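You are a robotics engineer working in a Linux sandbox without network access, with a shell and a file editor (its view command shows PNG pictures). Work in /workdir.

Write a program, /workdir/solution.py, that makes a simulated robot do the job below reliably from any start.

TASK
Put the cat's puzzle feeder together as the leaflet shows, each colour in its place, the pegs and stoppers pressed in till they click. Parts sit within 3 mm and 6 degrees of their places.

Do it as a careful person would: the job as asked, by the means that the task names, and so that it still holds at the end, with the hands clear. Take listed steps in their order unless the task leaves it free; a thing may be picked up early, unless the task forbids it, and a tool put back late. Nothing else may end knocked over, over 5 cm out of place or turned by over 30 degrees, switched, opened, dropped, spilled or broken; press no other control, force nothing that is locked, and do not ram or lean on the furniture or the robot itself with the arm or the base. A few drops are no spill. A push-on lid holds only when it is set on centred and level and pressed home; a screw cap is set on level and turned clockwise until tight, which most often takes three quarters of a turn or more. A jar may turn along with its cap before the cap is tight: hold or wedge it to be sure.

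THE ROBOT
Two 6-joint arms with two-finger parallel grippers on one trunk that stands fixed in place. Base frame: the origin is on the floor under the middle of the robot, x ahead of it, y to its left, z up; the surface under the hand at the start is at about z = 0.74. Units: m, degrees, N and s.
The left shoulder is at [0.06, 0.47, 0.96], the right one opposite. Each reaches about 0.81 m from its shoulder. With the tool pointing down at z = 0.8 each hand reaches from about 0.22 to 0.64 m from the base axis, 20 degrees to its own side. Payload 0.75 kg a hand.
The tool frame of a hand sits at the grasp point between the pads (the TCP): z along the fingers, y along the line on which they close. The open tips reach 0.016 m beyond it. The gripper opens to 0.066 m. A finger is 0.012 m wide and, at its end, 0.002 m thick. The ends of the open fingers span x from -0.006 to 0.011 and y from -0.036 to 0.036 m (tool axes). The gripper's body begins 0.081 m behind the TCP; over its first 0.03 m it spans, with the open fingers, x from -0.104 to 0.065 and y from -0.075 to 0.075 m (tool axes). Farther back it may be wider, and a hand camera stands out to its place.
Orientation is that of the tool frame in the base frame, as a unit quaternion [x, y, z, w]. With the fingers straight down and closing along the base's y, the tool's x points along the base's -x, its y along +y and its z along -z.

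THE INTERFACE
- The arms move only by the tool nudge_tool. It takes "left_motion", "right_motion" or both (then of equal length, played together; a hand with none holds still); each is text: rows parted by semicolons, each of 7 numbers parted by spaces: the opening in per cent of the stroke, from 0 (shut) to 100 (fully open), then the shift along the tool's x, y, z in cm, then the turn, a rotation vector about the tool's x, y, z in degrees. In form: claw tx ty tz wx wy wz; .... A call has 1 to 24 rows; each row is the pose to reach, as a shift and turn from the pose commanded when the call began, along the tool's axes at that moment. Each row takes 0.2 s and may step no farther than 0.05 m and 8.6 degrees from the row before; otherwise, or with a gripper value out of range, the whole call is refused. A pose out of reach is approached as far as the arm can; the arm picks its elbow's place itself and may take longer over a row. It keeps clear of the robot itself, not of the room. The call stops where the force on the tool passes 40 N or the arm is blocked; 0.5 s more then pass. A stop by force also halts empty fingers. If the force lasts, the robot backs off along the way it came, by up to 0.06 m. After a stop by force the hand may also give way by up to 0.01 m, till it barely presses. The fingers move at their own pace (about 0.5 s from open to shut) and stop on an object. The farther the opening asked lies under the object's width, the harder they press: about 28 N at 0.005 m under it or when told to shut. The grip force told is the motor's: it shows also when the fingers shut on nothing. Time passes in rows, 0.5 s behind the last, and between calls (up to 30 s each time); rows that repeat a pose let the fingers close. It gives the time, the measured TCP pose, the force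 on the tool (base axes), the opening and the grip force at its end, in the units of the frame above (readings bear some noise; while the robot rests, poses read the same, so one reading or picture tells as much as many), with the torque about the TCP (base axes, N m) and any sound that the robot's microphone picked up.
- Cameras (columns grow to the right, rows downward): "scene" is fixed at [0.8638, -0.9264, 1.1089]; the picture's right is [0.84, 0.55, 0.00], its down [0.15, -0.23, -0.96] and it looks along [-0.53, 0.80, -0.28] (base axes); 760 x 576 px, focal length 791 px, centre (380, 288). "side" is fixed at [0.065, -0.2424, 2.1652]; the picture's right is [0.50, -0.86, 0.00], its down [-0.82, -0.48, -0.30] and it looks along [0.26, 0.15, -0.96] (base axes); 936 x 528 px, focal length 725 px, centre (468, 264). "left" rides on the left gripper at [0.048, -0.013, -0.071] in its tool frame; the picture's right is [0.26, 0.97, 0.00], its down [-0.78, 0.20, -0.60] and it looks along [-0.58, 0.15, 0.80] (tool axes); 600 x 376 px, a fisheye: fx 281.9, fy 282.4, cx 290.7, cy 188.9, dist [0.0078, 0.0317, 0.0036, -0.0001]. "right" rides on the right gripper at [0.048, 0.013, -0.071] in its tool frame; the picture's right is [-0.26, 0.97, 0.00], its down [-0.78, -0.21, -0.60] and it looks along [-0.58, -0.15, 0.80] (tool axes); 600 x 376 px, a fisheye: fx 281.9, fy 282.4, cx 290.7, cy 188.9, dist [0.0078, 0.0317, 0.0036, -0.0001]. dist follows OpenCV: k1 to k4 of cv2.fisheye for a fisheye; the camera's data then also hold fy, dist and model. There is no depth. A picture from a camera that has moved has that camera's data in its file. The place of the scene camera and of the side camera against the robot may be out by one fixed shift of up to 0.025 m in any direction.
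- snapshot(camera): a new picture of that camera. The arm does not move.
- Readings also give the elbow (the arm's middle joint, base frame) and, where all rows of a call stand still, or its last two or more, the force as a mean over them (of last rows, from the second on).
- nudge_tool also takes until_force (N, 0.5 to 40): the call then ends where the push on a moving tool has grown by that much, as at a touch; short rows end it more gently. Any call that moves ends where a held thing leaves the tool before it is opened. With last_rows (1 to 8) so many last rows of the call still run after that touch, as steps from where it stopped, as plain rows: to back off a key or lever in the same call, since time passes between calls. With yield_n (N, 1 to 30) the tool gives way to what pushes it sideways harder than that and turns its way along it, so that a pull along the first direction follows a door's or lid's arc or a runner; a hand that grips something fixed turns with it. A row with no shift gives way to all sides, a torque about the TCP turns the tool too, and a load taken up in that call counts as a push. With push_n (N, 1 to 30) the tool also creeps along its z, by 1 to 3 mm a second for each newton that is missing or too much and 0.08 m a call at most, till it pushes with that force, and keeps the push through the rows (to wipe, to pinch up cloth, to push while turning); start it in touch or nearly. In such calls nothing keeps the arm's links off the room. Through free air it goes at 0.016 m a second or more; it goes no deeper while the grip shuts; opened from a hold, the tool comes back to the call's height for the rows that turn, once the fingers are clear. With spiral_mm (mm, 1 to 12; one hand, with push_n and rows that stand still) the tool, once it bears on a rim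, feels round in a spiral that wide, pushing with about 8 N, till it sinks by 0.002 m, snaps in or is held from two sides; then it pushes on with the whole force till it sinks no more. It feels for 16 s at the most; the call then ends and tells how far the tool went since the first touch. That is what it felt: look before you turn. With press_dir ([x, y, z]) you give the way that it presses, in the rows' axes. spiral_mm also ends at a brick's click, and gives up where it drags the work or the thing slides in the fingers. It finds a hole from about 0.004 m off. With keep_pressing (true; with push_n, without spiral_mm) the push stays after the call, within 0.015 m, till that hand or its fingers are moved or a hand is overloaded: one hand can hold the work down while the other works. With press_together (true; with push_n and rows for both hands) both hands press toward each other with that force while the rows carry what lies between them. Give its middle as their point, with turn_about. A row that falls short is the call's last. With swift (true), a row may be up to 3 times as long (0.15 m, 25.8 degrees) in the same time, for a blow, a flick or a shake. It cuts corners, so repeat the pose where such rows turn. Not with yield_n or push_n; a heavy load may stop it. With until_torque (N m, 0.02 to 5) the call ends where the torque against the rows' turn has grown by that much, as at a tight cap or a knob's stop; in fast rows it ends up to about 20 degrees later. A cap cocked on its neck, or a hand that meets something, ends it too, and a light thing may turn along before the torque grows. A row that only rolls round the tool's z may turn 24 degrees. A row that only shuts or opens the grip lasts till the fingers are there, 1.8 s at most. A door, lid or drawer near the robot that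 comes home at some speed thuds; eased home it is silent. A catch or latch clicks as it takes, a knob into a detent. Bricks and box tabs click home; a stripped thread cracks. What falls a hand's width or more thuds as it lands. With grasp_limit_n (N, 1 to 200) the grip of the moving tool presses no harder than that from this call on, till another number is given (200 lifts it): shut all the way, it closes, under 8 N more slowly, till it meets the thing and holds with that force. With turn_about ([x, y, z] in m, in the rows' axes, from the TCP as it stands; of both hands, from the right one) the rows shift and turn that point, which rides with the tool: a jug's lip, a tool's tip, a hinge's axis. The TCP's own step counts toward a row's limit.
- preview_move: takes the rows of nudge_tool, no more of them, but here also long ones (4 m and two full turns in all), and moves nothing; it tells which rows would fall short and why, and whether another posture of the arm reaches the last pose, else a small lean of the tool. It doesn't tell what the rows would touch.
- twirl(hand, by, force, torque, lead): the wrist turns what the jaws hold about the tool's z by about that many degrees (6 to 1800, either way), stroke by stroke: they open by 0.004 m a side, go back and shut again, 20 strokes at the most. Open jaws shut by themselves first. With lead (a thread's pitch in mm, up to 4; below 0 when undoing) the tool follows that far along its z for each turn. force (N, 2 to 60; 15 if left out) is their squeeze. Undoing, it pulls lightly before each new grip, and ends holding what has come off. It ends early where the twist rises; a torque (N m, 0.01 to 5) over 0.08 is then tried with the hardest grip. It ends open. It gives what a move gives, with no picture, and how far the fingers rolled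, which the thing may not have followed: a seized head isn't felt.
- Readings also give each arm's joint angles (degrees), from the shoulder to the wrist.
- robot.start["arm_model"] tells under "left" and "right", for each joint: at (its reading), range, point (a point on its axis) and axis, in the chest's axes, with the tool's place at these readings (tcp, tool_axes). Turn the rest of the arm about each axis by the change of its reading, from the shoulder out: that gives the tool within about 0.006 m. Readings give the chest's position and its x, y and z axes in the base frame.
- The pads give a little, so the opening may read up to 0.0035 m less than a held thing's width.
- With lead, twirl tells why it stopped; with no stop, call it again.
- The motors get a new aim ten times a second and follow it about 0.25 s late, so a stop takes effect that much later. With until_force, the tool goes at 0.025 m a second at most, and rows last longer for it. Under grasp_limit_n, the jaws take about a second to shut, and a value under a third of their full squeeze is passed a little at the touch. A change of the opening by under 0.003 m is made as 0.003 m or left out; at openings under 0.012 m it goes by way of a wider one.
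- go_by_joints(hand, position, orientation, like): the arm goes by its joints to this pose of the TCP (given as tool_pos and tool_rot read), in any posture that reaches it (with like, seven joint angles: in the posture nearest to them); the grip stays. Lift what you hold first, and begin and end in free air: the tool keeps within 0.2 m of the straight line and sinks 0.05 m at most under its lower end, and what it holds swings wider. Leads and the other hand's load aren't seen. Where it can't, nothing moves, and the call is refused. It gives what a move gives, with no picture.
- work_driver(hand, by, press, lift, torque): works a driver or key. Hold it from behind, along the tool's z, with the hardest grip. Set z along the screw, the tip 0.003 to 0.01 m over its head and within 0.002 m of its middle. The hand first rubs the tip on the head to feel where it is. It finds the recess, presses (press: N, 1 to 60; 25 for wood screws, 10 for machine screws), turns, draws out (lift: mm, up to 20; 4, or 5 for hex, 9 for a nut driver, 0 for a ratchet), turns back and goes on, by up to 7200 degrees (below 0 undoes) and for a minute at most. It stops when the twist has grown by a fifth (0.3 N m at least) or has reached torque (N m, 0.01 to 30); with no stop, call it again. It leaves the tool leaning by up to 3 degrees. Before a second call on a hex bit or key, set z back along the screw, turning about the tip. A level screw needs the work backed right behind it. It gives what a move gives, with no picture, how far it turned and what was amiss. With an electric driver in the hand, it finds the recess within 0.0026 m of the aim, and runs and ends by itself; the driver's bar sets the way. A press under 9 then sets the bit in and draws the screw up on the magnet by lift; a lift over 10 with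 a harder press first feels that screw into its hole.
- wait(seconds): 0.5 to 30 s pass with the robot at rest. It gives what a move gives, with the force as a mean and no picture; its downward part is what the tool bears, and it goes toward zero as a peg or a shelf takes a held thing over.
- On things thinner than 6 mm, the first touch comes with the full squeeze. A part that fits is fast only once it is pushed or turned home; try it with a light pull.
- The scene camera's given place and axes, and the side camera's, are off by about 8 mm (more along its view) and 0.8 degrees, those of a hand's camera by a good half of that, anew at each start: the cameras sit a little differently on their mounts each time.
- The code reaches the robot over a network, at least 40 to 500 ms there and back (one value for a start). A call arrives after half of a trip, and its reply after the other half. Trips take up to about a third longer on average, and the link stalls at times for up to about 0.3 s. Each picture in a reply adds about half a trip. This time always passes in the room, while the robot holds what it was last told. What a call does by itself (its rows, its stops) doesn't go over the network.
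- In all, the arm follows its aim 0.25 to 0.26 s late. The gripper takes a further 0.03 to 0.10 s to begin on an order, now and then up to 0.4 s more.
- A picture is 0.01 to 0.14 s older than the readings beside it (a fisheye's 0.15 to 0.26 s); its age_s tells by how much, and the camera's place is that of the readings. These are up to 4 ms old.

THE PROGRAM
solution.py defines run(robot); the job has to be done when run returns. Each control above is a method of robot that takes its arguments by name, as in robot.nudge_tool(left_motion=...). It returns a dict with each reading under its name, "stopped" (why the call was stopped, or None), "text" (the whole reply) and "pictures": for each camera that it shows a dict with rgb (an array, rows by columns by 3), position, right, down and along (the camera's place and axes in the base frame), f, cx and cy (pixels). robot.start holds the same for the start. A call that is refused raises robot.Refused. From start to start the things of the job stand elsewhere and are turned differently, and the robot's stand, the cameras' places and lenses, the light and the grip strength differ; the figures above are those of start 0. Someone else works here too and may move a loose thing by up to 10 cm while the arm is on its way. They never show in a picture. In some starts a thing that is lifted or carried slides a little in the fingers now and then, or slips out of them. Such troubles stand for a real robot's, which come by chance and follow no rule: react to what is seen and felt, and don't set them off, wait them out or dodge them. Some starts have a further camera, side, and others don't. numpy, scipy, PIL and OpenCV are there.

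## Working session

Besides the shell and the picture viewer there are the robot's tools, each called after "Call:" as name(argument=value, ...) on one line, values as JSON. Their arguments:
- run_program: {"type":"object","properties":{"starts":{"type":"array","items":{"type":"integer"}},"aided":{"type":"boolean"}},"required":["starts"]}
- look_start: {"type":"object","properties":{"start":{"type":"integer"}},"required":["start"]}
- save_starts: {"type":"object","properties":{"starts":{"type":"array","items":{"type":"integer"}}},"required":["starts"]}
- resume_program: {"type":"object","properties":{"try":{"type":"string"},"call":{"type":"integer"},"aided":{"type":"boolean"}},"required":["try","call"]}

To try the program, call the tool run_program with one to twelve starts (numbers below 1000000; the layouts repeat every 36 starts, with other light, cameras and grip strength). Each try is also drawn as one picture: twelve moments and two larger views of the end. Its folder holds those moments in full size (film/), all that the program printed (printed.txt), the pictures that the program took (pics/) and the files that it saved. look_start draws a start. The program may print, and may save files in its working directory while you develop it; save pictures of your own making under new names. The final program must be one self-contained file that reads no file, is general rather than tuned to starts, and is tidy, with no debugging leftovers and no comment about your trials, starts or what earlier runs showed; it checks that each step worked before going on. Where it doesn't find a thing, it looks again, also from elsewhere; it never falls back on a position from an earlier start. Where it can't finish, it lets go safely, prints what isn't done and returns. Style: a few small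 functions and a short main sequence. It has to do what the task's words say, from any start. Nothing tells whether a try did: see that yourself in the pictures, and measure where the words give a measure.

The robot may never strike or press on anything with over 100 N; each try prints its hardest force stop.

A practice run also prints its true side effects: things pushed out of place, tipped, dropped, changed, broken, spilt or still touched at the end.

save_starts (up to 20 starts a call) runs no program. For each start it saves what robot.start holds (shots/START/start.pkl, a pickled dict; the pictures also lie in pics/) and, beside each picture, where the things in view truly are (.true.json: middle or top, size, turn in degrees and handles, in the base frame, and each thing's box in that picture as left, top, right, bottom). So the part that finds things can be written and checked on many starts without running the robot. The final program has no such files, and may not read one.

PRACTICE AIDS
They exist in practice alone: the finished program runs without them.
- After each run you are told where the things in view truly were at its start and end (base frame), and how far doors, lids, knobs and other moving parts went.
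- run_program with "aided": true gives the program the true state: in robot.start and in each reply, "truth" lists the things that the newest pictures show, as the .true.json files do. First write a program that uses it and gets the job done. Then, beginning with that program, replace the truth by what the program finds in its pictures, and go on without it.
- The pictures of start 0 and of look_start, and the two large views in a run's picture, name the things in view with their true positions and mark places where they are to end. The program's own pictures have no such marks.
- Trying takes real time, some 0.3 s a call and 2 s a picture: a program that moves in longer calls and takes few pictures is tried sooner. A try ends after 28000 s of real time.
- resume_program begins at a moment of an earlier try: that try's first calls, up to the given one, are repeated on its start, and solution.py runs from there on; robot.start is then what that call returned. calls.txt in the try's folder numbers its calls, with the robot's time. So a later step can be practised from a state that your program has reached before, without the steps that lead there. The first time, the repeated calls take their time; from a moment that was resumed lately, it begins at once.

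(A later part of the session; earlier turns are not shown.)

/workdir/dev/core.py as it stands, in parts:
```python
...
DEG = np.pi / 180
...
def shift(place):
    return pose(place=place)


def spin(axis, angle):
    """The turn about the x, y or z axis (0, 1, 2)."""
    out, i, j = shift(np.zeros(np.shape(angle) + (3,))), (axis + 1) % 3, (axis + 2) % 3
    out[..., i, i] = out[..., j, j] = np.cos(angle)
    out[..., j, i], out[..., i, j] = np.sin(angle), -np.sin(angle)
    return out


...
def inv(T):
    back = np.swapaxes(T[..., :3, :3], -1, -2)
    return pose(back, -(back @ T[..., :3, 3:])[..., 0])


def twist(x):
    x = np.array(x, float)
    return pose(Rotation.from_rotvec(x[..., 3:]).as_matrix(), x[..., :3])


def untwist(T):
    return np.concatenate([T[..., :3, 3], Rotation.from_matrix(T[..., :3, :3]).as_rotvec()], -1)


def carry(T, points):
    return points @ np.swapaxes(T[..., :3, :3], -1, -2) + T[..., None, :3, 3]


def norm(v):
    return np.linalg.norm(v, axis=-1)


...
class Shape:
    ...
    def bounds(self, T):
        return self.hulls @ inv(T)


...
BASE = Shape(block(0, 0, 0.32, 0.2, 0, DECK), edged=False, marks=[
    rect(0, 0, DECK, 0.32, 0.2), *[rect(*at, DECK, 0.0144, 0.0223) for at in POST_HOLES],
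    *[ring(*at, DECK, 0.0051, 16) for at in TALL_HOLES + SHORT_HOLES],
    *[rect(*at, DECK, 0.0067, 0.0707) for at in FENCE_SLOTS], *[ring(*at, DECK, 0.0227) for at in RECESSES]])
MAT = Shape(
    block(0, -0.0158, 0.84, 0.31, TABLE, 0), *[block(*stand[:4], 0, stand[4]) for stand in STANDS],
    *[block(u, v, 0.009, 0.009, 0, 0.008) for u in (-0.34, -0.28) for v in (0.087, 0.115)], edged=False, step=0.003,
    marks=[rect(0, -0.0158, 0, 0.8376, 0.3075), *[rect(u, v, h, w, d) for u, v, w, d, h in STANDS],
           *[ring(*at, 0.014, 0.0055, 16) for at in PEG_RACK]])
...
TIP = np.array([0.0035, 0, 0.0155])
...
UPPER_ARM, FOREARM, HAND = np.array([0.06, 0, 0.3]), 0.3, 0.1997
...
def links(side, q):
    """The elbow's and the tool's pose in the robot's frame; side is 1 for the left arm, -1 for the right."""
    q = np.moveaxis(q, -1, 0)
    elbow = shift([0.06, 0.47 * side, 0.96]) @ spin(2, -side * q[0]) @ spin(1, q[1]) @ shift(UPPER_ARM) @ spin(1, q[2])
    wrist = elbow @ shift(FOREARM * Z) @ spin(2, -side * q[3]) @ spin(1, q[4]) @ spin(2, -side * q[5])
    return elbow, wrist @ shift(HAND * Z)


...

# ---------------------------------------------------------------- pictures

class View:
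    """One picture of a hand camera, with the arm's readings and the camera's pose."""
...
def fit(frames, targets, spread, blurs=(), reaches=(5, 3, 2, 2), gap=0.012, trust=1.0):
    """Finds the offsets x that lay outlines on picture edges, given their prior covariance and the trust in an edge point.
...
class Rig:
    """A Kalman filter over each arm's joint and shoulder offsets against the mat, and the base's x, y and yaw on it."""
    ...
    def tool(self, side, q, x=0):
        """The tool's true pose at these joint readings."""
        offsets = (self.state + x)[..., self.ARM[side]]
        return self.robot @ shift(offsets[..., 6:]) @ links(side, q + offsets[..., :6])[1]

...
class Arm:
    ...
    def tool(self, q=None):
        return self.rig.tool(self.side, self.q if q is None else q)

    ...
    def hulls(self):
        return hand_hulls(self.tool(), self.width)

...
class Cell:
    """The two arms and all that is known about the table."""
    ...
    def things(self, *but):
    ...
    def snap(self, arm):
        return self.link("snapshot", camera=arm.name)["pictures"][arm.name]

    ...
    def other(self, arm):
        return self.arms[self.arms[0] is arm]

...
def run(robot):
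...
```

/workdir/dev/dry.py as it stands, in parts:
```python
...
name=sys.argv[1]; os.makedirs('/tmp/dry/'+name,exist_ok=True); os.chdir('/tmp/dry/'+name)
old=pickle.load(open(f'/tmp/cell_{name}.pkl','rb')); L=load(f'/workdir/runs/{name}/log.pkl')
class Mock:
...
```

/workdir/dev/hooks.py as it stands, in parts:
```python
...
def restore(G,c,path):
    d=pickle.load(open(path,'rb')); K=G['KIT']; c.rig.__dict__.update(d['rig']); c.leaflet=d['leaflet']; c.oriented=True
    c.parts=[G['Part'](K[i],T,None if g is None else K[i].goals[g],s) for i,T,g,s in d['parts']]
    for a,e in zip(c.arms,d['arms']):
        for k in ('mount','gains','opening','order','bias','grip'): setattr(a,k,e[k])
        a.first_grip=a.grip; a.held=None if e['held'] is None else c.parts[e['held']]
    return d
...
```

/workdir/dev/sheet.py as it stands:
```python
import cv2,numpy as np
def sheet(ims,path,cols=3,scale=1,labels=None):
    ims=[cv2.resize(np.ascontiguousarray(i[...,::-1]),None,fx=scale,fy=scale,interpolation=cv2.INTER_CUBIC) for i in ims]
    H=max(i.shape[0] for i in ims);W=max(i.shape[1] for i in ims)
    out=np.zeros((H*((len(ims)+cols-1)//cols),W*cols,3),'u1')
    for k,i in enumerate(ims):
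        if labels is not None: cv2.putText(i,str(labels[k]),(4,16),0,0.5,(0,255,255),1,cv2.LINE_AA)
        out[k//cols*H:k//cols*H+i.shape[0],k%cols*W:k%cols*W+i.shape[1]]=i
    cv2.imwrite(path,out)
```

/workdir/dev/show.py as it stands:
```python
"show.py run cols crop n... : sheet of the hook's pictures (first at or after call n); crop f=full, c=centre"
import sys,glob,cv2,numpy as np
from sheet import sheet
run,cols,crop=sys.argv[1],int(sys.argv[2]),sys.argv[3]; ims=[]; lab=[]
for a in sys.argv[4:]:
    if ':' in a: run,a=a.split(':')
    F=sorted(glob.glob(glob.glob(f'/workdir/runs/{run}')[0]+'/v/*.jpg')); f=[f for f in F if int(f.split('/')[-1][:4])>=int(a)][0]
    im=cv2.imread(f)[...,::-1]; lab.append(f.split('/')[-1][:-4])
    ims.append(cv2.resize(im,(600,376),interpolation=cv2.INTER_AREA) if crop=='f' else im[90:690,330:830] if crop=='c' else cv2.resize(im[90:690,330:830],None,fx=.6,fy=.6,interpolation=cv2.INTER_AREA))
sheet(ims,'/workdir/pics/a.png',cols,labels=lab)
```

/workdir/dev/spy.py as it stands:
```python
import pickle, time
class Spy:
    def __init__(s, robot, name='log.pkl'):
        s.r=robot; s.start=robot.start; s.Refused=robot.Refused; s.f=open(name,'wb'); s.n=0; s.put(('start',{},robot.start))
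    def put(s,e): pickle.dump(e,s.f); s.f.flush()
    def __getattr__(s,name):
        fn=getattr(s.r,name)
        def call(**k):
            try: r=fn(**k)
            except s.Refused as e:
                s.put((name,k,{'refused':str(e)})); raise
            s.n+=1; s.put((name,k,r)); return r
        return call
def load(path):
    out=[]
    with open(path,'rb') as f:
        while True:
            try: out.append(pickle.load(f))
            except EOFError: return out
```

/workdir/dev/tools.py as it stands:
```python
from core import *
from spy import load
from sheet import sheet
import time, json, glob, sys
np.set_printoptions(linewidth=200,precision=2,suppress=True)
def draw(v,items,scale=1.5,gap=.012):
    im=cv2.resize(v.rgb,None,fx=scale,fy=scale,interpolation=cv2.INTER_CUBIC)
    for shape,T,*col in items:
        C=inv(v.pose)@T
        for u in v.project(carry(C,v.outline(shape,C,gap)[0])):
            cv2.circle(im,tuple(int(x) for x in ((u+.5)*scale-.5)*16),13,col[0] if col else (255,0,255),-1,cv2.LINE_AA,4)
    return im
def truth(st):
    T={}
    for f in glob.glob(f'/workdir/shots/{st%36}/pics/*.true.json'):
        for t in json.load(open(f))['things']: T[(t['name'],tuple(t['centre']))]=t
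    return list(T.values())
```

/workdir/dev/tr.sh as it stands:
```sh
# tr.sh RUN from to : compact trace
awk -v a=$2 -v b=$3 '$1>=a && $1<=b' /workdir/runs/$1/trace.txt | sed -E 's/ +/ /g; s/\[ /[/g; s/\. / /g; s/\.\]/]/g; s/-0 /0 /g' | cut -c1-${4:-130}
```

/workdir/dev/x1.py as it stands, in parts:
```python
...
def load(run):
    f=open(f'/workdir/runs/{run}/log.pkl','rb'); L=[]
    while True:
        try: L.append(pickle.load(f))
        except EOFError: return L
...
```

View /workdir/pics/a.png

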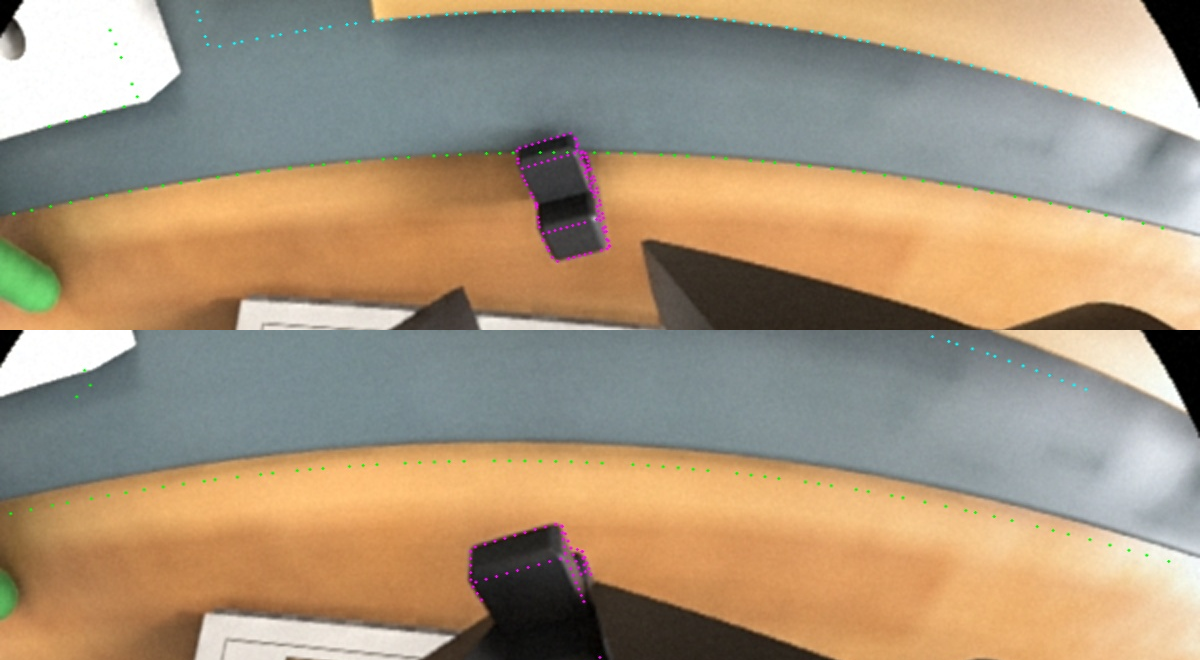

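```bash
cd /workdir/dev; export OMP_NUM_THREADS=1 OPENBLAS_NUM_THREADS=1; ls ../runs/014_start180/pics | sed -n '8,16p'; cat > rp.py <<'E'
"Helpers to revisit a logged run."
from tools import *
import pickle, hooks, core
class Dead:
    def __init__(s,start): s.start=start
class Run:
    def __init__(s,name):
        s.dir=glob.glob('/workdir/runs/'+name)[0]; s.L=load(s.dir+'/log.pkl'); s.saves=sorted(glob.glob(s.dir+'/v/*.pkl'))
        s.snaps=[n for n,(m,k,r) in enumerate(s.L) if m=='snapshot']; s.files=sorted(f for f in glob.glob(s.dir+'/pics/*.png') if not f.split('/')[-1].startswith('000'))
        s.files.sort(key=lambda f:int(f.split('/')[-1].split('_')[0]))
    def picture(s,n):
        m,k,r=s.L[n]; p=dict(r['pictures'][k['camera']]); f=s.files[s.snaps.index(n)]; assert k['camera'] in f; p['rgb']=cv2.imread(f)[...,::-1].copy(); return p
    def readings(s,n):
        r={}
        for m,k,x in s.L[max(0,n-6):n+1]: r.update(x)
        return r
    def cell(s,n,after=False):
        F=[f for f in s.saves if int(f.split('/')[-1][:4])<=n] or s.saves[:1]
        c=Cell(Dead(s.L[0][2])); hooks.restore(core.__dict__,c,s.saves[min(len(F),len(s.saves)-1)] if after else F[-1]); c.link.readings=s.readings(n); return c
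    def view(s,c,n):
        c.link.readings=s.readings(n); arm=[a for a in c.arms if a.name==s.L[n][1]['camera']][0]; return View(s.picture(n),arm)
E
cat > y2.py <<'E'
"Registers each snapshot on its own; saves camera poses with covariance."
from rp import *
for name,last in [a.split(':') for a in sys.argv[1:]]:
    R=Run(name); out=[]; c0=R.cell(0); base=c0.rig.base
    for n in R.snaps:
        if n>int(last): break
        c=R.cell(n); c.rig.state,c.rig.robot=c0.rig.state,c0.rig.robot; v=R.view(c,n); bl=np.vstack([c.things(),c.other(v.arm).hulls()])
        cam=v.pose; about=cam
        tg=[(v,MAT,np.vstack([bl,BASE.bounds(base)])@cam),(v,BASE,bl@cam)]
        def frames(x):
            C=inv(cam@twist(x)); return np.stack([C,C@base],1)
        f=fit(frames,tg,np.diag(np.square([.004]*3+[.012]*3)),(7,5,3.5,2.5,1.5),gap=.016)
        r=R.readings(n); prev=[i for i in range(n) if R.L[i][0]!='snapshot' and v.arm.name in str(R.L[i][1])]
        out.append(dict(n=n,side=v.arm.side,q=v.q,cam=cam@twist(f.x),cov=f.spread,hits=f.hits,counts=f.counts,mount=v.arm.mount,width=v.arm.width,x=f.x,F=r[v.arm.name+'_contact_force']))
    pickle.dump((out,c0.rig.state,c0.rig.robot),open(f'/tmp/reg_{name}.pkl','wb')); print(name,len(out),flush=True)
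E
time (python y2.py 014_start180:900 014_start185:760 014_start204:260 014_start208:380 & python y2.py 014_start188:930 014_start196:1100 014_start181:240; wait)
```

```text
000_side.png
006_right.json
006_right.png
010_left.json
010_left.png
012_left.json
012_left.png
014_left.json
014_left.png
014_start180 205
014_start188 233
014_start185 250
014_start204 89
014_start196 309
014_start208 118
014_start181 101
real	0m54.849s
user	1m47.145s
sys	0m0.683s
```

```bash
cd /workdir/dev; export OMP_NUM_THREADS=1 OPENBLAS_NUM_THREADS=1; cat > y3.py <<'E'
"Fits arm error models to the registered views."
from tools import *
import pickle
from scipy.optimize import least_squares
def chain(side,q):
    q=np.moveaxis(q,-1,0); A=shift([0.06,0.47*side,0.96])@spin(2,-side*q[0]); B=A@spin(1,q[1]); C=B@shift(UPPER_ARM)@spin(1,q[2]); D=C@shift(FOREARM*Z)@spin(2,-side*q[3]); E=D@spin(1,q[4]); F=E@spin(2,-side*q[5])
    return [A,B,C,D,E,F],[-side*Z,Y,Y,-side*Z,Y,-side*Z]
def torques(side,q,m=(0.8,0.75,0.85),com=(0.0,0,0.1)):
    fr,ax=chain(side,q); P=[(1,carry(fr[1],0.6*UPPER_ARM[None])[:,0],m[0]),(2,carry(fr[2],np.array([[0,0,.17]]))[:,0],m[1]),(5,carry(fr[5],np.array([com]))[:,0],m[2])]
    return np.stack([sum((np.cross(p-fr[j][:,:3,3],-9.81*w*Z)*(fr[j][:,:3,:3]@ax[j])).sum(-1) for k,p,w in P if k>=j) for j in range(6)],-1)
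def data(name,side):
    out,state,robot=pickle.load(open(f'/tmp/reg_{name}.pkl','rb'))
    D=[d for d in out if d['side']==side and d['hits'].sum()>120 and d['hits'].sum()>.85*d['counts'].sum()]
    keep=[]
    for d in D:
        if not keep or abs(d['q']-keep[-1]['q']).max()>4*DEG: keep.append(d)
    return keep,state[Rig.ARM[side]],robot
def predict(p,model,side,q,robot,mount):
    dq=p[:6]+0*q; k=9; M=mount; tau=torques(side,q); pre=np.eye(4)
    if 'flex' in model: dq=dq+tau*np.r_[0,p[k:k+4],0]*.01; k+=4
    if 'lash' in model: dq=dq+np.tanh(tau/.03)*np.r_[0,0,0,p[k],p[k+1],0]*.01; k+=2
    if 'scale' in model: dq=dq+(q-q.mean(0))*p[k:k+6]*.1; k+=6
    if 'tilt' in model: pre=shift([0.06,.47*side,.96])@twist([0,0,0,p[k],p[k+1],0])@shift([-0.06,-.47*side,-.96]); k+=2
    if 'mount' in model: M=twist(p[k:k+6])@M; k+=6
    return robot@shift(p[6:9])@pre@links(side,q+dq)[1]@M
SIZE=dict(flex=4,lash=2,scale=6,tilt=2,mount=6)
def solve(D,s0,robot,side,model):
    q=np.array([d['q'] for d in D]); cam=np.array([d['cam'] for d in D]); W=np.array([np.linalg.cholesky(np.linalg.inv(4*d['cov']+np.diag(np.square([3e-4]*3+[1e-3]*3)))).T for d in D])
    res=lambda p:untwist(inv(cam)@predict(p,model,side,q,robot,D[0]['mount']))
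    p0=np.r_[s0,np.zeros(sum(SIZE[m] for m in model))]
    r=least_squares(lambda p:np.r_[np.einsum('nij,nj->ni',W,res(p)).ravel(),(p-p0)*.5],p0,loss='soft_l1',x_scale=.01)
    tip=(carry(cam@inv(D[0]['mount']),TIP[None])-carry(predict(r.x,model,side,q,robot,D[0]['mount'])@inv(D[0]['mount']),TIP[None]))[:,0]
    return r.x,np.sqrt(np.mean(r.fun**2)),tip,res(r.x)
if __name__=='__main__':
  for f in sorted(glob.glob('/tmp/reg_*.pkl')):
    name=f[9:-4]
    for side in (1,-1):
        D,s0,robot=data(name,side)
        if len(D)<14: continue
        line=f'{name[9:]} {side:2d} n{len(D):3d}'
        for model in ([],['flex'],['flex','lash'],['flex','mount'],['flex','tilt'],['flex','scale'],['flex','lash','mount','tilt']):
            p,chi,tip,_=solve(D,s0,robot,side,model); line+=' | %.2f %.1f/%.1f'%(chi,1e3*np.median(norm(tip)),1e3*np.percentile(norm(tip),90))
            if model==['flex','lash']: keep=p
        print(line,keep[9:])
E
python y3.py
```

```text
180  1 n 35 | 1.47 1.3/2.3 | 1.43 1.3/2.2 | 1.42 1.3/2.1 | 1.33 1.2/2.0 | 1.24 0.9/1.7 | 1.34 1.1/2.2 | 1.11 0.7/1.6 [-0.04 -0.04  0.29 -0.1   0.03  0.02]
180 -1 n 52 | 1.30 0.8/1.6 | 1.28 0.8/1.5 | 1.25 0.8/1.5 | 1.11 0.6/1.4 | 1.23 0.8/1.6 | 1.16 0.7/1.5 | 1.08 0.7/1.4 [ 0.04 -0.07  0.05 -0.56 -0.01  0.08]
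181  1 n 37 | 1.39 1.5/3.5 | 1.36 1.6/3.4 | 1.36 1.6/3.4 | 1.18 1.6/3.2 | 1.11 1.3/2.4 | 1.27 1.5/3.4 | 0.87 1.0/2.2 [-0.05 -0.03 -0.27  0.37  0.05  0.  ]
181 -1 n 37 | 0.95 1.1/2.5 | 0.86 1.0/2.6 | 0.85 1.0/2.6 | 0.81 0.9/2.6 | 0.64 0.7/1.4 | 0.78 0.8/2.5 | 0.51 0.6/1.3 [-0.05  0.14 -0.72  1.19  0.12 -0.03]
185  1 n 56 | 1.02 1.0/1.6 | 1.00 1.0/1.6 | 0.97 1.0/1.7 | 0.84 1.0/1.6 | 0.92 1.0/1.4 | 0.96 1.0/1.7 | 0.79 0.9/1.4 [-0.02 -0.03 -1.45 -0.11  0.14  0.05]
185 -1 n 43 | 0.85 1.1/1.8 | 0.84 1.1/1.9 | 0.83 1.1/1.9 | 0.74 0.8/1.7 | 0.78 1.0/1.6 | 0.80 1.1/1.8 | 0.62 0.8/1.5 [ 0.02  0.05  0.01  0.02  0.02 -0.  ]
188  1 n 52 | 1.09 0.8/1.5 | 1.07 0.8/1.4 | 1.05 0.8/1.4 | 0.84 0.6/1.4 | 1.06 0.9/1.4 | 1.02 0.9/1.4 | 0.82 0.6/1.3 [ 0.01 -0.1   0.34  0.36 -0.08 -0.06]
188 -1 n 60 | 1.42 1.1/1.8 | 1.37 1.0/1.8 | 1.36 1.0/1.7 | 1.17 0.8/1.5 | 1.13 0.7/1.5 | 1.32 1.1/1.7 | 0.95 0.5/1.5 [-0.01  0.08  0.32  0.24 -0.11  0.02]
196  1 n 57 | 1.52 1.0/1.8 | 1.48 1.0/1.8 | 1.44 1.0/1.8 | 0.99 0.8/1.5 | 1.44 0.9/1.5 | 1.41 1.0/1.8 | 0.95 0.8/1.7 [ 0.06 -0.19  0.81 -0.26 -0.15  0.14]
196 -1 n 93 | 1.43 1.2/2.7 | 1.41 1.1/2.6 | 1.41 1.1/2.6 | 1.27 1.0/2.6 | 1.14 1.0/1.9 | 1.35 1.1/2.7 | 1.00 0.7/1.6 [-0.01 -0.1   0.02 -0.32  0.05  0.07]
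204  1 n 16 | 0.87 1.1/1.8 | 0.82 1.1/1.8 | 0.80 1.0/1.8 | 0.65 0.8/1.6 | 0.77 0.9/2.1 | 0.77 1.1/1.7 | 0.61 0.8/1.9 [ 0.01  0.31  0.59 -0.53 -0.06  0.05]
204 -1 n 43 | 1.84 0.9/1.9 | 1.78 1.1/2.1 | 1.77 1.0/2.0 | 1.71 1.0/2.1 | 1.58 1.0/2.3 | 1.69 1.0/2.1 | 1.52 0.9/2.2 [ 0.04 -0.07  0.11  0.79 -0.05 -0.03]
208  1 n 24 | 1.45 1.2/2.0 | 1.31 1.0/2.3 | 1.27 1.0/2.3 | 1.13 0.8/2.2 | 1.06 0.8/2.1 | 1.18 1.0/2.2 | 0.84 0.8/2.0 [-0.15 -0.12  1.45 -0.37 -0.2   0.03]
208 -1 n 19 | 0.78 0.6/1.5 | 0.58 0.6/1.2 | 0.58 0.6/1.2 | 0.41 0.4/0.9 | 0.50 0.5/1.3 | 0.52 0.6/1.4 | 0.27 0.3/0.6 [-0.    0.16  0.37  0.74 -0.02  0.06]
```

```bash
cd /workdir/dev; sh tr.sh 014_start183 149 280 120 | grep -v -E "let_go|recover"; sh tr.sh 014_start183 415 425 120; grep survey ../runs/014_start183/trace.txt | head -4 | cut -c1-170
```

```text
 149 recheck 0.78 [1.8 0 ]
 149 DONE drum 37
 149 ===== stopper [-15 60 93]
 149 plan stopper [-29.6 -165.2 13.2] up [0.1 -0.1 -1 ] left w13 o29 lean -9 c0.5 > right w21 o37 lean 55 c0.0 doubt 0.0
 152 recheck 0.55 [10 96.8]
 152 TROUBLE the stopper lies otherwise
 152 plan stopper [-26 -158.5 6.8] up [1 0 0] left w21 o37 lean 0 c0.0 doubt 0.4 (False,)
 154 recheck 0.54 [1.1 2.4]
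 157 closed w20.9 miss [0.2 -0.5 1.4 -0.1 0 0 ]
 159 grip 34/67 w20.9 [0.6 0 0 0.1 0.4 -0.3] slid 0.18 reg 303/321
 159 place spot [-491 -40 -5.2] cost 0.6 rest 4.1 lean 0 q [-9 24 122 -1 31 -100]
 161 grip 54/66 w20.9 [0.1 0.1 -0.1 0 0 -0.2] slid -0.02 reg 43/51
 162 at [-0.5 2.1 8.8] [0.4 0.2 0.3] F [2 -1 3]
 163 at [-0.3 1 -0.4] [0.3 0.2 0.3] F [0 -1 4]
 164 at [0.1 0.6 -0.5] [0.1 0 0.2] F [-2 0 -1]
 167 recheck 0.72 [3.6 1.1]
 167 plan stopper [-493.6 -39.6 -5.2] up [1 0 0] left w21 o37 lean -40 c0.0 doubt 0.4 (False,)
 170 recheck 0.82 [1 0.8]
 173 closed w20.9 miss [-0.5 -0.1 0.1 0.1 0 0.3]
 175 grip 32/73 w20.9 [1.6 -0.1 0.9 0.2 -2.7 -0.3] slid 0.30 reg 62/62
 175 place GOAL [-14.3 60.1 93 ] cost 0.8 rest 0.0 lean 47 q [32 44 71 55 48 -92]
 178 grip 61/74 w20.9 [0 0 -0.1 0.1 0 0 ] slid -0.21 reg 278/292
 179 at [-0.2 -1 6.4] [0.1 0.2 -0.6] F [0 -1 3]
 180 grip 61/74 w20.9 [0 0 0 0 0 0] slid -0.05 reg 282/290
 181 at [-0.6 0.1 2 ] [0 0 -0.1] F [3 -1 3]
 182 at [-0.4 -0.2 -6.6] [-0.1 0 0.2] F [2 -1 4]
 183 at [0.9 1.2 -11.4] [0.4 -0.2 0 ] F [0 0 6]
 184 at [0.8 1.2 -11.7] [0.1 -0.2 0.2] F [-2 0 8]
 185 at [0.4 1.1 -11.9] [0.2 -0.2 0 ] F [-7 4 13]
 186 at [0.7 1 -12 ] [0.3 -0.2 0.1] F [-4 3 15]
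 187 at [0.5 0.9 -12.3] [0.2 -0.1 0 ] F [3 -1 18]
 188 at [0.4 0.7 -11.7] [0.1 -0.2 0.1] F [-4 1 1]
 191 recheck 0.41 [0.6 2 ]
 196 recheck 0.46 [2.8 1.2]
 196 push_home
 208 plan stopper [-17.2 60.3 92 ] up [0 0 1] left w21 o37 lean -30 c0.0 doubt 0.4 (False,)
 211 recheck 0.00 [1.7 4.7]
 216 recheck 0.50 [0.3 0.4]
 216 TROUBLE the stopper isn't where it was
 220 survey 4 fe79 fe79 fe78 re72 ye82 bl82 ta94 ta81 ta72 sh87 sh81 sh80 we84 we84 we76 st67 missing ['stopper'] hints 
 220 plan stopper [-118.9 156.5 -2.4] up [0 1 0.1] left* w15 o23 lean -17 c3.4 doubt 0.8 (False,)
 223 recheck 0.63 [1.6 12.2]
 223 TROUBLE the stopper lies otherwise
 223 plan stopper [-119.9 156.1 -1.3] up [0 1 0] left* w15 o23 lean -23 c3.4 doubt 1.2 (False,)
 225 recheck 0.75 [0.6 1.5]
 228 closed w12.0 miss [-0.6 0.7 1.3 -0.2 0 -0.4]
 230 grip 26/69 w12.0 [1.1 0 0.5 0.1 0.6 0 ] slid 0.17 reg 113/114
 230 place spot [-491 -40 -1.3] cost 0.9 rest 3.8 lean -22 q [2 33 107 -16 57 -76]
 233 grip 31/67 w12.0 [-0.1 0 0 0 0 0 ] slid 0.06 reg 22/26
 234 at [0.2 2.2 8.1] [0.4 0 0.3] F [1 0 3]
 235 at [0 -0.3 0 ] [-0.1 0.1 0.3] F [-4 0 7]
 236 at [0 -0.2 0.4] [-0.1 0.2 0.3] F [-2 0 -1]
 239 recheck 0.63 [5.6 2.3]
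 239 plan stopper [-494.2 -43.8 -1.3] up [0 1 0] left w14 o30 lean 35 c0.0 doubt 1.2 (False,)
 241 look [77 46] [102 102] base moved [0 0 -0]
 241 recheck 0.85 [0.7 1.3]
 244 closed w12.9 miss [0.7 1.9 -0.1 -0.2 0.2 0.1]
 246 grip 6/37 w12.9 [-1.1 0 -0.4 -0.1 -0.8 0.1] slid 0.44 reg 92/138
 246 place GOAL [-14.7 59.5 93 ] cost 1.1 rest 0.0 lean -56 q [58 44 78 -72 46 -75]
 249 grip 15/39 w12.9 [0.2 0 0.1 0 0 0 ] slid 0.02 reg 259/265
 250 at [2.1 0.9 17.7] [0.8 -0.3 -0.4] F [-6 8 9]
 251 grip 15/39 w12.9 [0 0 0 0 0 0] slid 0.03 reg 249/260
 252 at [2.3 2.8 17.8] [1.5 -0.4 -0.2] F [-6 5 13]
 253 at [3.6 5.8 17.6] [2.5 -0.9 -0.3] F [-6 6 18]
 254 at [2.4 3.5 17.6] [1.4 -0.2 -0.6] F [-2 1 9]
 255 grip 15/39 w12.9 [0 0 0 0 0 -0] slid 0.03 reg 238/249
 256 at [2.7 3.5 17.6] [1.3 -0.6 -0.3] F [-1 1 13]
 257 at [3.9 5.8 17.7] [2.2 -0.8 -0.4] F [-6 6 18]
 258 at [2.5 3.4 17.7] [1.2 -0.2 -0.5] F [-3 3 10]
 259 grip 16/39 w12.9 [0 0 0 0 0 0] slid 0.01 reg 239/248
 260 at [3.4 3.2 17.9] [1.2 -0.9 -0.2] F [0 0 14]
 261 at [4.4 5.7 17.5] [2.2 -0.8 -0.4] F [-4 6 18]
 261 seek
 262 TEXT the left tool went since the first touch: [0.0005, 0.0006, 0.0005]
 263 at [3.5 5.1 18.1] [0.1 -0.2 0.9] F [-1 -1 -0]
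 264 at [2.2 1.5 17.8] [0.4 -0.9 0 ] F [7 -11 1]
 265 grip 15/39 w12.9 [0 0 0 0 0 0] slid 0.03 reg 245/252
 266 at [3.5 2.8 17.1] [1.3 -0.7 -0.4] F [-2 4 14]
 267 at [4.9 5.7 17 ] [2.1 -0.8 -0.8] F [-4 4 18]
 267 seek
 268 TEXT the left tool went since the first touch: [0.0005, 0.0004, 0.0005]
 269 at [3.9 5.6 17.5] [0.3 0.3 0.4] F [-1 -1 2]
 270 at [2.1 1.9 17.6] [0.7 -0.6 -0.1] F [7 -11 2]
 271 grip 17/39 w12.9 [0 0 0 0 0 -0] slid 0.01 reg 242/252
 272 at [2.9 3 16.7] [1.2 -0.6 -0.3] F [-2 2 14]
 273 at [4.3 5.4 16.8] [2.2 -0.9 -0.5] F [-5 4 18]
 273 seek
 274 TEXT the left tool went since the first touch: [0.0005, -0.0022, 0.0007]
 275 at [5.8 5.2 17.6] [0.1 0.3 -0.9] F [-1 -1 3]
 275 TROUBLE the stopper won't go in
 277 grip 17/38 w12.9 [0 0 0 0 0 0] slid 0.07 reg 253/258
 277 place spot [-491 -40 -1.3] cost 0.6 rest 3.9 lean 34 q [-27 34 112 36 54 -145]
 280 grip 16/38 w12.9 [0 0 0 0 0 -0] slid 0.01 reg 74/110
 415 at [2.9 2 13.7] [0.7 -0.9 -0.4] F [-1 0 14]
 416 at [5.2 2.5 13.3] [1.4 -0.9 -0.6] F [-3 4 19]
 416 seek
 417 TEXT the left tool went since the first touch: [0.0005, 0.0002, 0.0005]
 418 at [5.5 2.1 13.8] [-0.8 0 -0.3] F [4 -6 4]
 418 TROUBLE the stopper won't go in
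 418 let_go w12.9
 420 DONE stopper 271
 420 ===== stopper [-135 60 93]
  33 survey 14 po78 po73 fe79 fe79 fe78 dr75 re72 ye82 bl82 ta94 ta81 ta72 sh87 sh81 sh80 we84 we84 we76 st67 missing ['stopper'] hints 2
  38 survey 16 po78 po73 fe79 fe79 fe78 dr75 re72 ye82 bl82 ta94 ta81 ta72 sh87 sh81 sh80 we84 we84 we76 st67 missing ['stopper'] hints 1
  59 survey 26 po78 po73 fe79 fe79 fe78 dr75 re72 ye82 bl82 ta94 ta81 ta72 sh87 sh81 sh80 we84 we84 we76 st67 st52 missing [] hints 0
 220 survey 4 fe79 fe79 fe78 re72 ye82 bl82 ta94 ta81 ta72 sh87 sh81 sh80 we84 we84 we76 st67 missing ['stopper'] hints 2
```

```bash
cd /workdir/dev; cat > y4.py <<'E'
from rp import *
R=Run(sys.argv[1]); a,b=int(sys.argv[2]),int(sys.argv[3]); c=R.cell(a)
for n in range(a,b+1):
    m,k,r=R.L[n]
    if m=='snapshot': continue
    c.link.readings=R.readings(n); arm=[x for x in c.arms if x.name in str(k)][0]
    print(n,m[:5],arm.name[0],carry(arm.tool(),TIP[None])[0]*1e3,'w%.1f'%(arm.width*1e3),np.array(r[arm.name+'_contact_force']).round(),re.findall('heard.*',r['text']))
E
python y4.py 014_start183 196 208; grep -n "heard" ../runs/014_start183/trace.txt; python show.py 014_start183 4 c 191 196 211 216 152 154 246 265
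```

```text
197 nudge r [ 505.1 -161.6  262.1] w66.0 [6. 1. 2.] []
198 nudge l [-267.6   46.1  243.1] w0.0 [-10.   6.  -5.] []
199 nudge l [-13.3  59.2 142.6] w0.0 [-1.  0.  2.] []
201 go_by l [-13.2  60.9 116.9] w0.0 [ 1. -2.  4.] []
202 go_by l [-12.3  63.1 109.3] w0.0 [ 4. -6.  8.] []
203 go_by l [-13.4  61.8 108.7] w0.0 [-5.  7. 11.] []
204 go_by l [-12.2  61.9 108.5] w0.0 [ 6. -6. 18.] []
205 go_by l [-13.1  61.1 108.1] w0.0 [-4.  4. 22.] []
206 go_by l [-12.8  61.4 107.9] w0.0 [-4.  4. 27.] []
207 go_by l [-13.   62.  109.1] w0.0 [-1.  2.  0.] []
208 nudge l [-13.1  60.7 149.6] w0.0 [-4.  4. -4.] []
312: 410    TEXT heard: snap
```

View /workdir/pics/a.png

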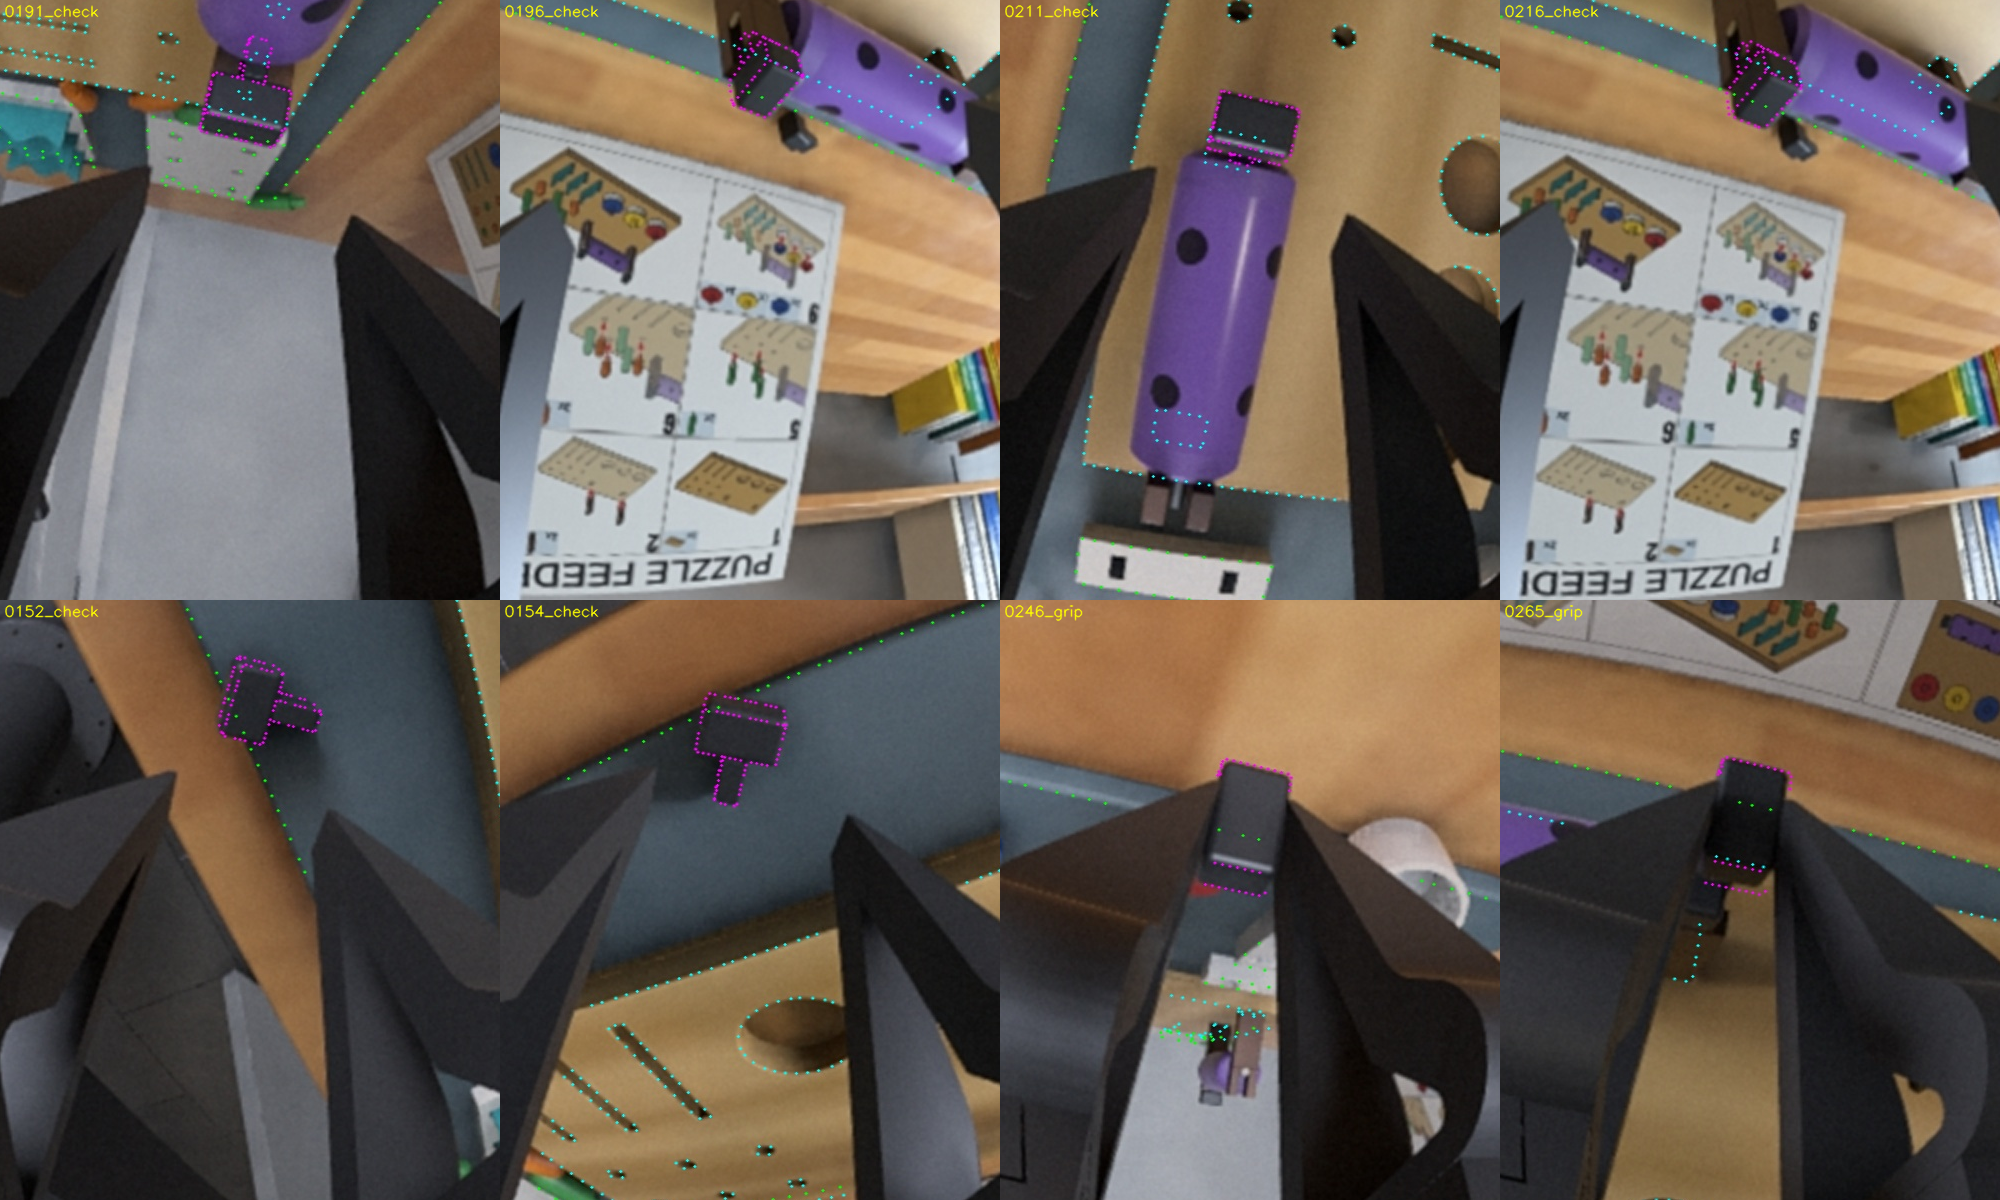

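```bash
cd /workdir/dev; sh tr.sh 014_start183 392 412 120| grep -E "at|TEXT|seek|place"; for r in 180 185 188 196 204; do echo $r $(grep -B1 -A1 "snap" ../runs/014_start$r/trace.txt | grep " at " | sed -E 's/.*F \[.* +(-?[0-9]+)\.\]/\1/' | paste -sd' '); done; sh tr.sh 014_start188 496 665 120 | grep -v -E "let_go|recover|closed"
```

```text
 393 at [1.6 0.1 14.3] [0.3 -0.6 0 ] F [0 -3 12]
 395 at [2.4 1.7 14 ] [0.9 -0.5 -0.2] F [-6 7 14]
 396 at [3.6 4.8 14.2] [1.9 -1 -0.2] F [-4 1 19]
 397 at [0.8 1.2 14.1] [0.5 -0.3 -0.1] F [4 -7 4]
 399 at [2.7 1.7 13.7] [1.1 -0.6 -0.4] F [1 -2 15]
 400 at [3.4 3.4 13.7] [1.8 -0.8 -0.5] F [-4 3 20]
 401 at [2.6 3.2 14.1] [0.8 -0.5 0 ] F [-6 8 8]
 403 at [3.3 3 14.2] [1 -0.6 -0.4] F [4 -7 15]
 404 at [4.1 4.5 14.2] [1.7 -0.9 -0.3] F [-1 0 19]
 404 seek
 405 TEXT the left tool went since the first touch: [-0.0016, -0.0003, 0.0]
 406 at [3.4 1.8 14.2] [-0.6 0.2 -0.8] F [-2 4 4]
 407 at [2.9 1.7 13.8] [0.5 -0.5 -0.1] F [5 -6 11]
 409 at [3.4 2.8 13.9] [1 -0.5 -0.6] F [3 -7 14]
 410 TEXT heard: snap
 410 at [5.7 2.5 13.7] [1.7 -1 -0.4] F [-4 4 19]
 410 seek
 411 TEXT the left tool went since the first touch: [0.0005, -0.0003, 0.0004]
 412 at [5.5 1.9 14 ] [-0.3 -0.1 0.1] F [0 1 3]
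180 20 -1 16 19 10 11 14 14 10 14 10 14 10 13
185 20 0
188 16 20 15 18 20 16 10 12 12 13
196 15 17 16 21 11 11 12 11 12 12 12 14 15 15
204 15 20
 496 recheck 0.74 [0.5 0.3]
 496 DONE fence 26
 496 ===== fence [132 -52 8]
 496 plan fence [290.3 -84.9 19.9] up [0 0 1] right w6 o22 lean 0 c0.0 doubt 0.0 (False,)
 499 recheck 0.78 [0.5 0.2]
 504 grip 103/112 w4.8 [0.6 0.1 0.2 -0.5 0 0 ] slid 0.01 reg 253/254
 504 place GOAL [131.4 -52 8 ] cost 0.4 rest 0.0 lean 0 q [41 45 71 1 66 -138]
 507 grip 90/111 w4.8 [-0.3 0 0 0.7 0 0 ] slid 0.04 reg 266/266
 508 at [0.3 -0.1 8 ] [-0.1 0 0.2] F [-11 -10 2]
 509 grip 84/110 w4.8 [-0.1 0.1 0.1 0 0 0 ] slid 0.09 reg 224/231
 510 at [0.5 0.5 2.1] [0.1 -0.2 -0.1] F [1 0 3]
 511 at [0.1 0.5 0 ] [0 -0.1 0.1] F [3 2 12]
 512 at [-1 0.8 10.4] [0.1 0.2 0 ] F [2 1 -4]
 513 grip 85/110 w4.8 [0 0 0 -0.1 0 0 ] slid 0.03 reg 232/233
 514 at [-0.5 0.2 4.5] [0.3 0.3 -0.1] F [12 11 -3]
 515 at [-0.5 0.5 -5.1] [0.2 0.1 0 ] F [-6 -4 3]
 516 at [-1.9 2 -5.6] [0.6 0.5 0 ] F [4 5 15]
 517 at [-2.1 2.1 -5.6] [0.6 0.6 0 ] F [-2 -2 15]
 518 at [-2.1 2.2 -5.6] [0.6 0.6 0 ] F [-2 -1 17]
 519 at [-1.2 2.3 -5.4] [0.6 0.4 0.1] F [1 0 -1]
 522 recheck 0.70 [4.5 1 ]
 522 plan fence [127.1 -52.9 28.3] up [0 0 1] right w6 o22 lean -6 c0.0 doubt 0.0 (False,)
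 524 recheck 0.69 [1.5 0.8]
 529 grip 3/109 w4.8 [0 0.1 0 -0.3 0 0.1] slid -0.00 reg 257/264
 529 place GOAL [131.9 -52.1 8 ] cost 0.5 rest 0.0 lean -5 q [43 43 76 -3 60 -135]
 531 grip 30/109 w4.8 [0 -0.2 -0.1 0.7 0.1 -0.5] slid 0.00 reg 275/276
 532 at [-0.2 0.1 8 ] [0.1 0.1 0 ] F [2 1 3]
 533 grip 2/109 w4.8 [-0.1 0.1 0.1 -0.5 -0.1 0.4] slid 0.05 reg 238/242
 534 at [-0.8 -0.3 2.5] [0 0.2 0.2] F [1 2 4]
 535 at [0.4 -0.2 -6 ] [-0.2 -0.1 0.2] F [2 2 3]
 536 at [0 1.8 -12.9] [0.5 0 0.1] F [3 3 5]
 537 at [-0.2 1.9 -13 ] [0.6 0 0.1] F [-3 -2 -2]
 540 recheck 0.68 [0.6 1.6]
 540 DONE fence 44
 540 ===== well [-3 -54 8]
 540 plan well [-412 -127.4 13.8] up [0 -0.1 1 ] left w44 o60 lean 12 c0.0 doubt 0.0 (False,)
 544 recheck 0.71 [1.3 4.3]
 548 TEXT stopped in row 5 (left hand): the held thing left the tool; the commanded pose is now the measured one
 549 TROUBLE stopped in row 5 (left hand): the held thing left the tool; the commanded pose is now the measured one
 553 survey 2 re63 ye73 bl76 we85 we84 we85 missing [] hints 0
 553 plan well [-294.8 -130.1 16.7] up [0 0 -1] left w44 o60 lean -2 c0.3 > right w44 o60 lean 70 c0.0 doubt 0.4 (False,
 555 recheck 0.85 [1.8 1.9]
 560 grip 63/109 w41.6 [0.9 0.1 -0.1 -0.1 0.6 0 ] slid 0.05 reg 193/229
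 562 grip 55/109 w41.6 [-0.3 -0.1 0.2 0.2 -0.4 0 ] slid 0.09 reg 198/204
 564 passed 115/205 [-1 -0.5 0.7 0 -0.1 -0.2]
 571 grip 79/193 w42.2 [0 0 0.1 0 -0.2 0 ] slid 0.02 reg 104/121
 571 place GOAL [-2.8 -54.1 8 ] cost 1.3 rest 0.0 lean -41 q [62 55 62 -46 54 -90]
 574 grip 80/195 w42.2 [0.4 0 -0.2 0.2 0.6 0.1] slid -0.00 reg 221/221
 575 at [-0.2 -1.3 7 ] [-0.3 0.3 0.2] F [-6 -12 2]
 576 grip 87/194 w42.2 [0.1 0 0 0 -0.3 0 ] slid 0.01 reg 209/214
 577 at [0.4 0 2 ] [-0.3 0 -0.2] F [-6 -13 3]
 578 at [-1.3 1.3 -0.6] [0.4 0.2 0 ] F [1 0 8]
 579 at [-0.8 -0.6 7.6] [-0.1 0.1 -0.1] F [8 16 -6]
 580 grip 94/193 w42.2 [0 0 0.2 0 0.5 0 ] slid -0.06 reg 258/262
 581 at [-1 -0.6 3.7] [-0.2 0.4 -0.1] F [3 8 -6]
 582 at [0.3 -0.2 -5.7] [0 0 -0.1] F [-6 -14 5]
 583 at [-0.4 1 -6 ] [0.4 -0.1 -0.2] F [-13 -21 14]
 584 at [-0.3 1.3 -6.2] [0.6 0.3 -0.4] F [-1 4 13]
 585 at [-0.3 1.5 -6.2] [0.6 0.3 -0.4] F [-1 2 17]
 586 at [-0.3 1.8 -5.8] [0.6 0.3 -0.4] F [3 6 0]
 589 recheck 0.44 [6.5 8.6]
 595 recheck 0.83 [7.1 157.3]
 595 plan well [-2.8 -57.1 29.5] up [0 -0.4 -0.9] left w44 o60 lean 13 c0.3 > right w44 o60 lean -58 c0.0 doubt 0.4 (Fal
 597 recheck 0.69 [1 2.5]
 602 grip 68/125 w42.2 [-0.8 0.1 -0.5 0.2 -0.2 -0.1] slid 0.01 reg 236/252
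 605 grip 69/124 w42.2 [0.2 0.1 -0.2 -0.2 -0.1 0.2] slid 0.05 reg 220/233
 607 passed 130/196 [-1.1 -0.3 0.5 0 -0.1 -0.5]
 614 grip 75/221 w42.9 [-2.7 0.1 -0.7 -0.2 -1.7 0.2] slid 0.18 reg 176/178
 614 place GOAL [-2.3 -54.5 8 ] cost 1.3 rest 0.0 lean 28 q [44 53 61 28 51 -60]
 617 grip 85/213 w41.9 [-0.7 0.2 -0.3 0.3 0.2 -0.2] slid 0.07 reg 182/218
 618 at [1.2 -1 6.6] [-0.1 -0.4 0.1] F [1 3 3]
 619 grip 118/212 w41.9 [-0.1 0.1 -0.2 -0.1 -0.5 0 ] slid -0.00 reg 168/211
 620 at [1.9 -0.3 0.8] [-0.3 -0.3 0.1] F [-13 -12 1]
 621 at [0.9 0.9 0.3] [0.1 -0.2 0.2] F [-9 -12 12]
 622 at [1.3 0.9 8 ] [0.3 -0.2 0.1] F [9 7 0]
 623 grip 80/213 w41.9 [-0.4 -0.1 0.6 0.2 -0.3 -0.1] slid 0.12 reg 160/196
 624 at [1.1 -0.5 2.2] [-0.1 -0.3 0 ] F [-12 -12 2]
 625 at [-1.3 0.2 -3.3] [0.1 0.5 0 ] F [4 3 7]
 626 at [-2.8 1.1 -3.6] [0.3 0.5 0.2] F [-13 -14 12]
 627 at [-4 2.1 -3.5] [0.8 0.8 0.3] F [2 2 13]
 628 at [-4.1 2.2 -3.5] [0.7 0.9 0.2] F [-7 -7 15]
 629 at [-4.2 2.6 -3.4] [0.7 1 0 ] F [7 7 1]
 632 recheck 0.35 [7.9 4.5]
 637 recheck 0.64 [10.9 30 ]
 637 plan well [-2.5 -55.4 33.8] up [0 0.5 0.9] left w44 o60 lean -11 c0.0 doubt 0.4 (False,)
 639 recheck 0.86 [3.1 5.6]
 644 grip 124/221 w42.9 [-0.5 0.1 -0.3 -0.1 0.3 0 ] slid -0.05 reg 210/219
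 644 place GOAL [-2.2 -54.4 8 ] cost 0.2 rest 0.0 lean 20 q [46 48 67 14 48 -37]
 646 grip 97/221 w42.9 [-0.1 0 0 0 0 0 ] slid 0.00 reg 178/199
 647 at [0.1 -1.2 7.3] [0.1 0.1 -0.1] F [1 -2 3]
 648 grip 94/222 w42.9 [0 0 0 0 0 0] slid 0.02 reg 191/222
 649 at [0.6 0.3 3.2] [0.1 -0.2 0.2] F [-6 5 3]
 650 at [1.9 0 -2.9] [0 -0.5 -0.2] F [-7 7 6]
 651 at [-0.9 -1.5 4 ] [-0.4 0.5 -0.3] F [1 0 -6]
 652 grip 87/221 w42.9 [-0.1 0 0 0 0.1 0 ] slid 0.06 reg 178/225
 653 at [-0.8 -0.3 1.8] [0 0.1 0.1] F [13 -12 -4]
 654 at [-0.1 -0.6 -6 ] [-0.1 0 0 ] F [-5 5 5]
 655 at [3.3 -0.4 -8.5] [0.1 -0.7 0.1] F [-2 2 9]
 656 at [4.3 -0.3 -9.5] [0.5 -0.6 -0.1] F [-1 -1 7]
 657 at [4.6 -0.3 -10.8] [0.5 -0.6 -0.2] F [-3 0 10]
 658 at [4.8 -0.7 -11.9] [0.6 -0.5 -0.4] F [-2 2 -2]
 661 recheck 0.75 [0.4 0 ]
 661 DONE well 121
 661 ===== well [-64 -54 8]
 661 plan well [-411.6 -121.7 16.4] up [0 0 -1] left w44 o60 lean -1 c0.3 > right w44 o60 lean 80 c0.0 doubt 0.0 (False,
 663 recheck 0.84 [1.4 1.4]
```

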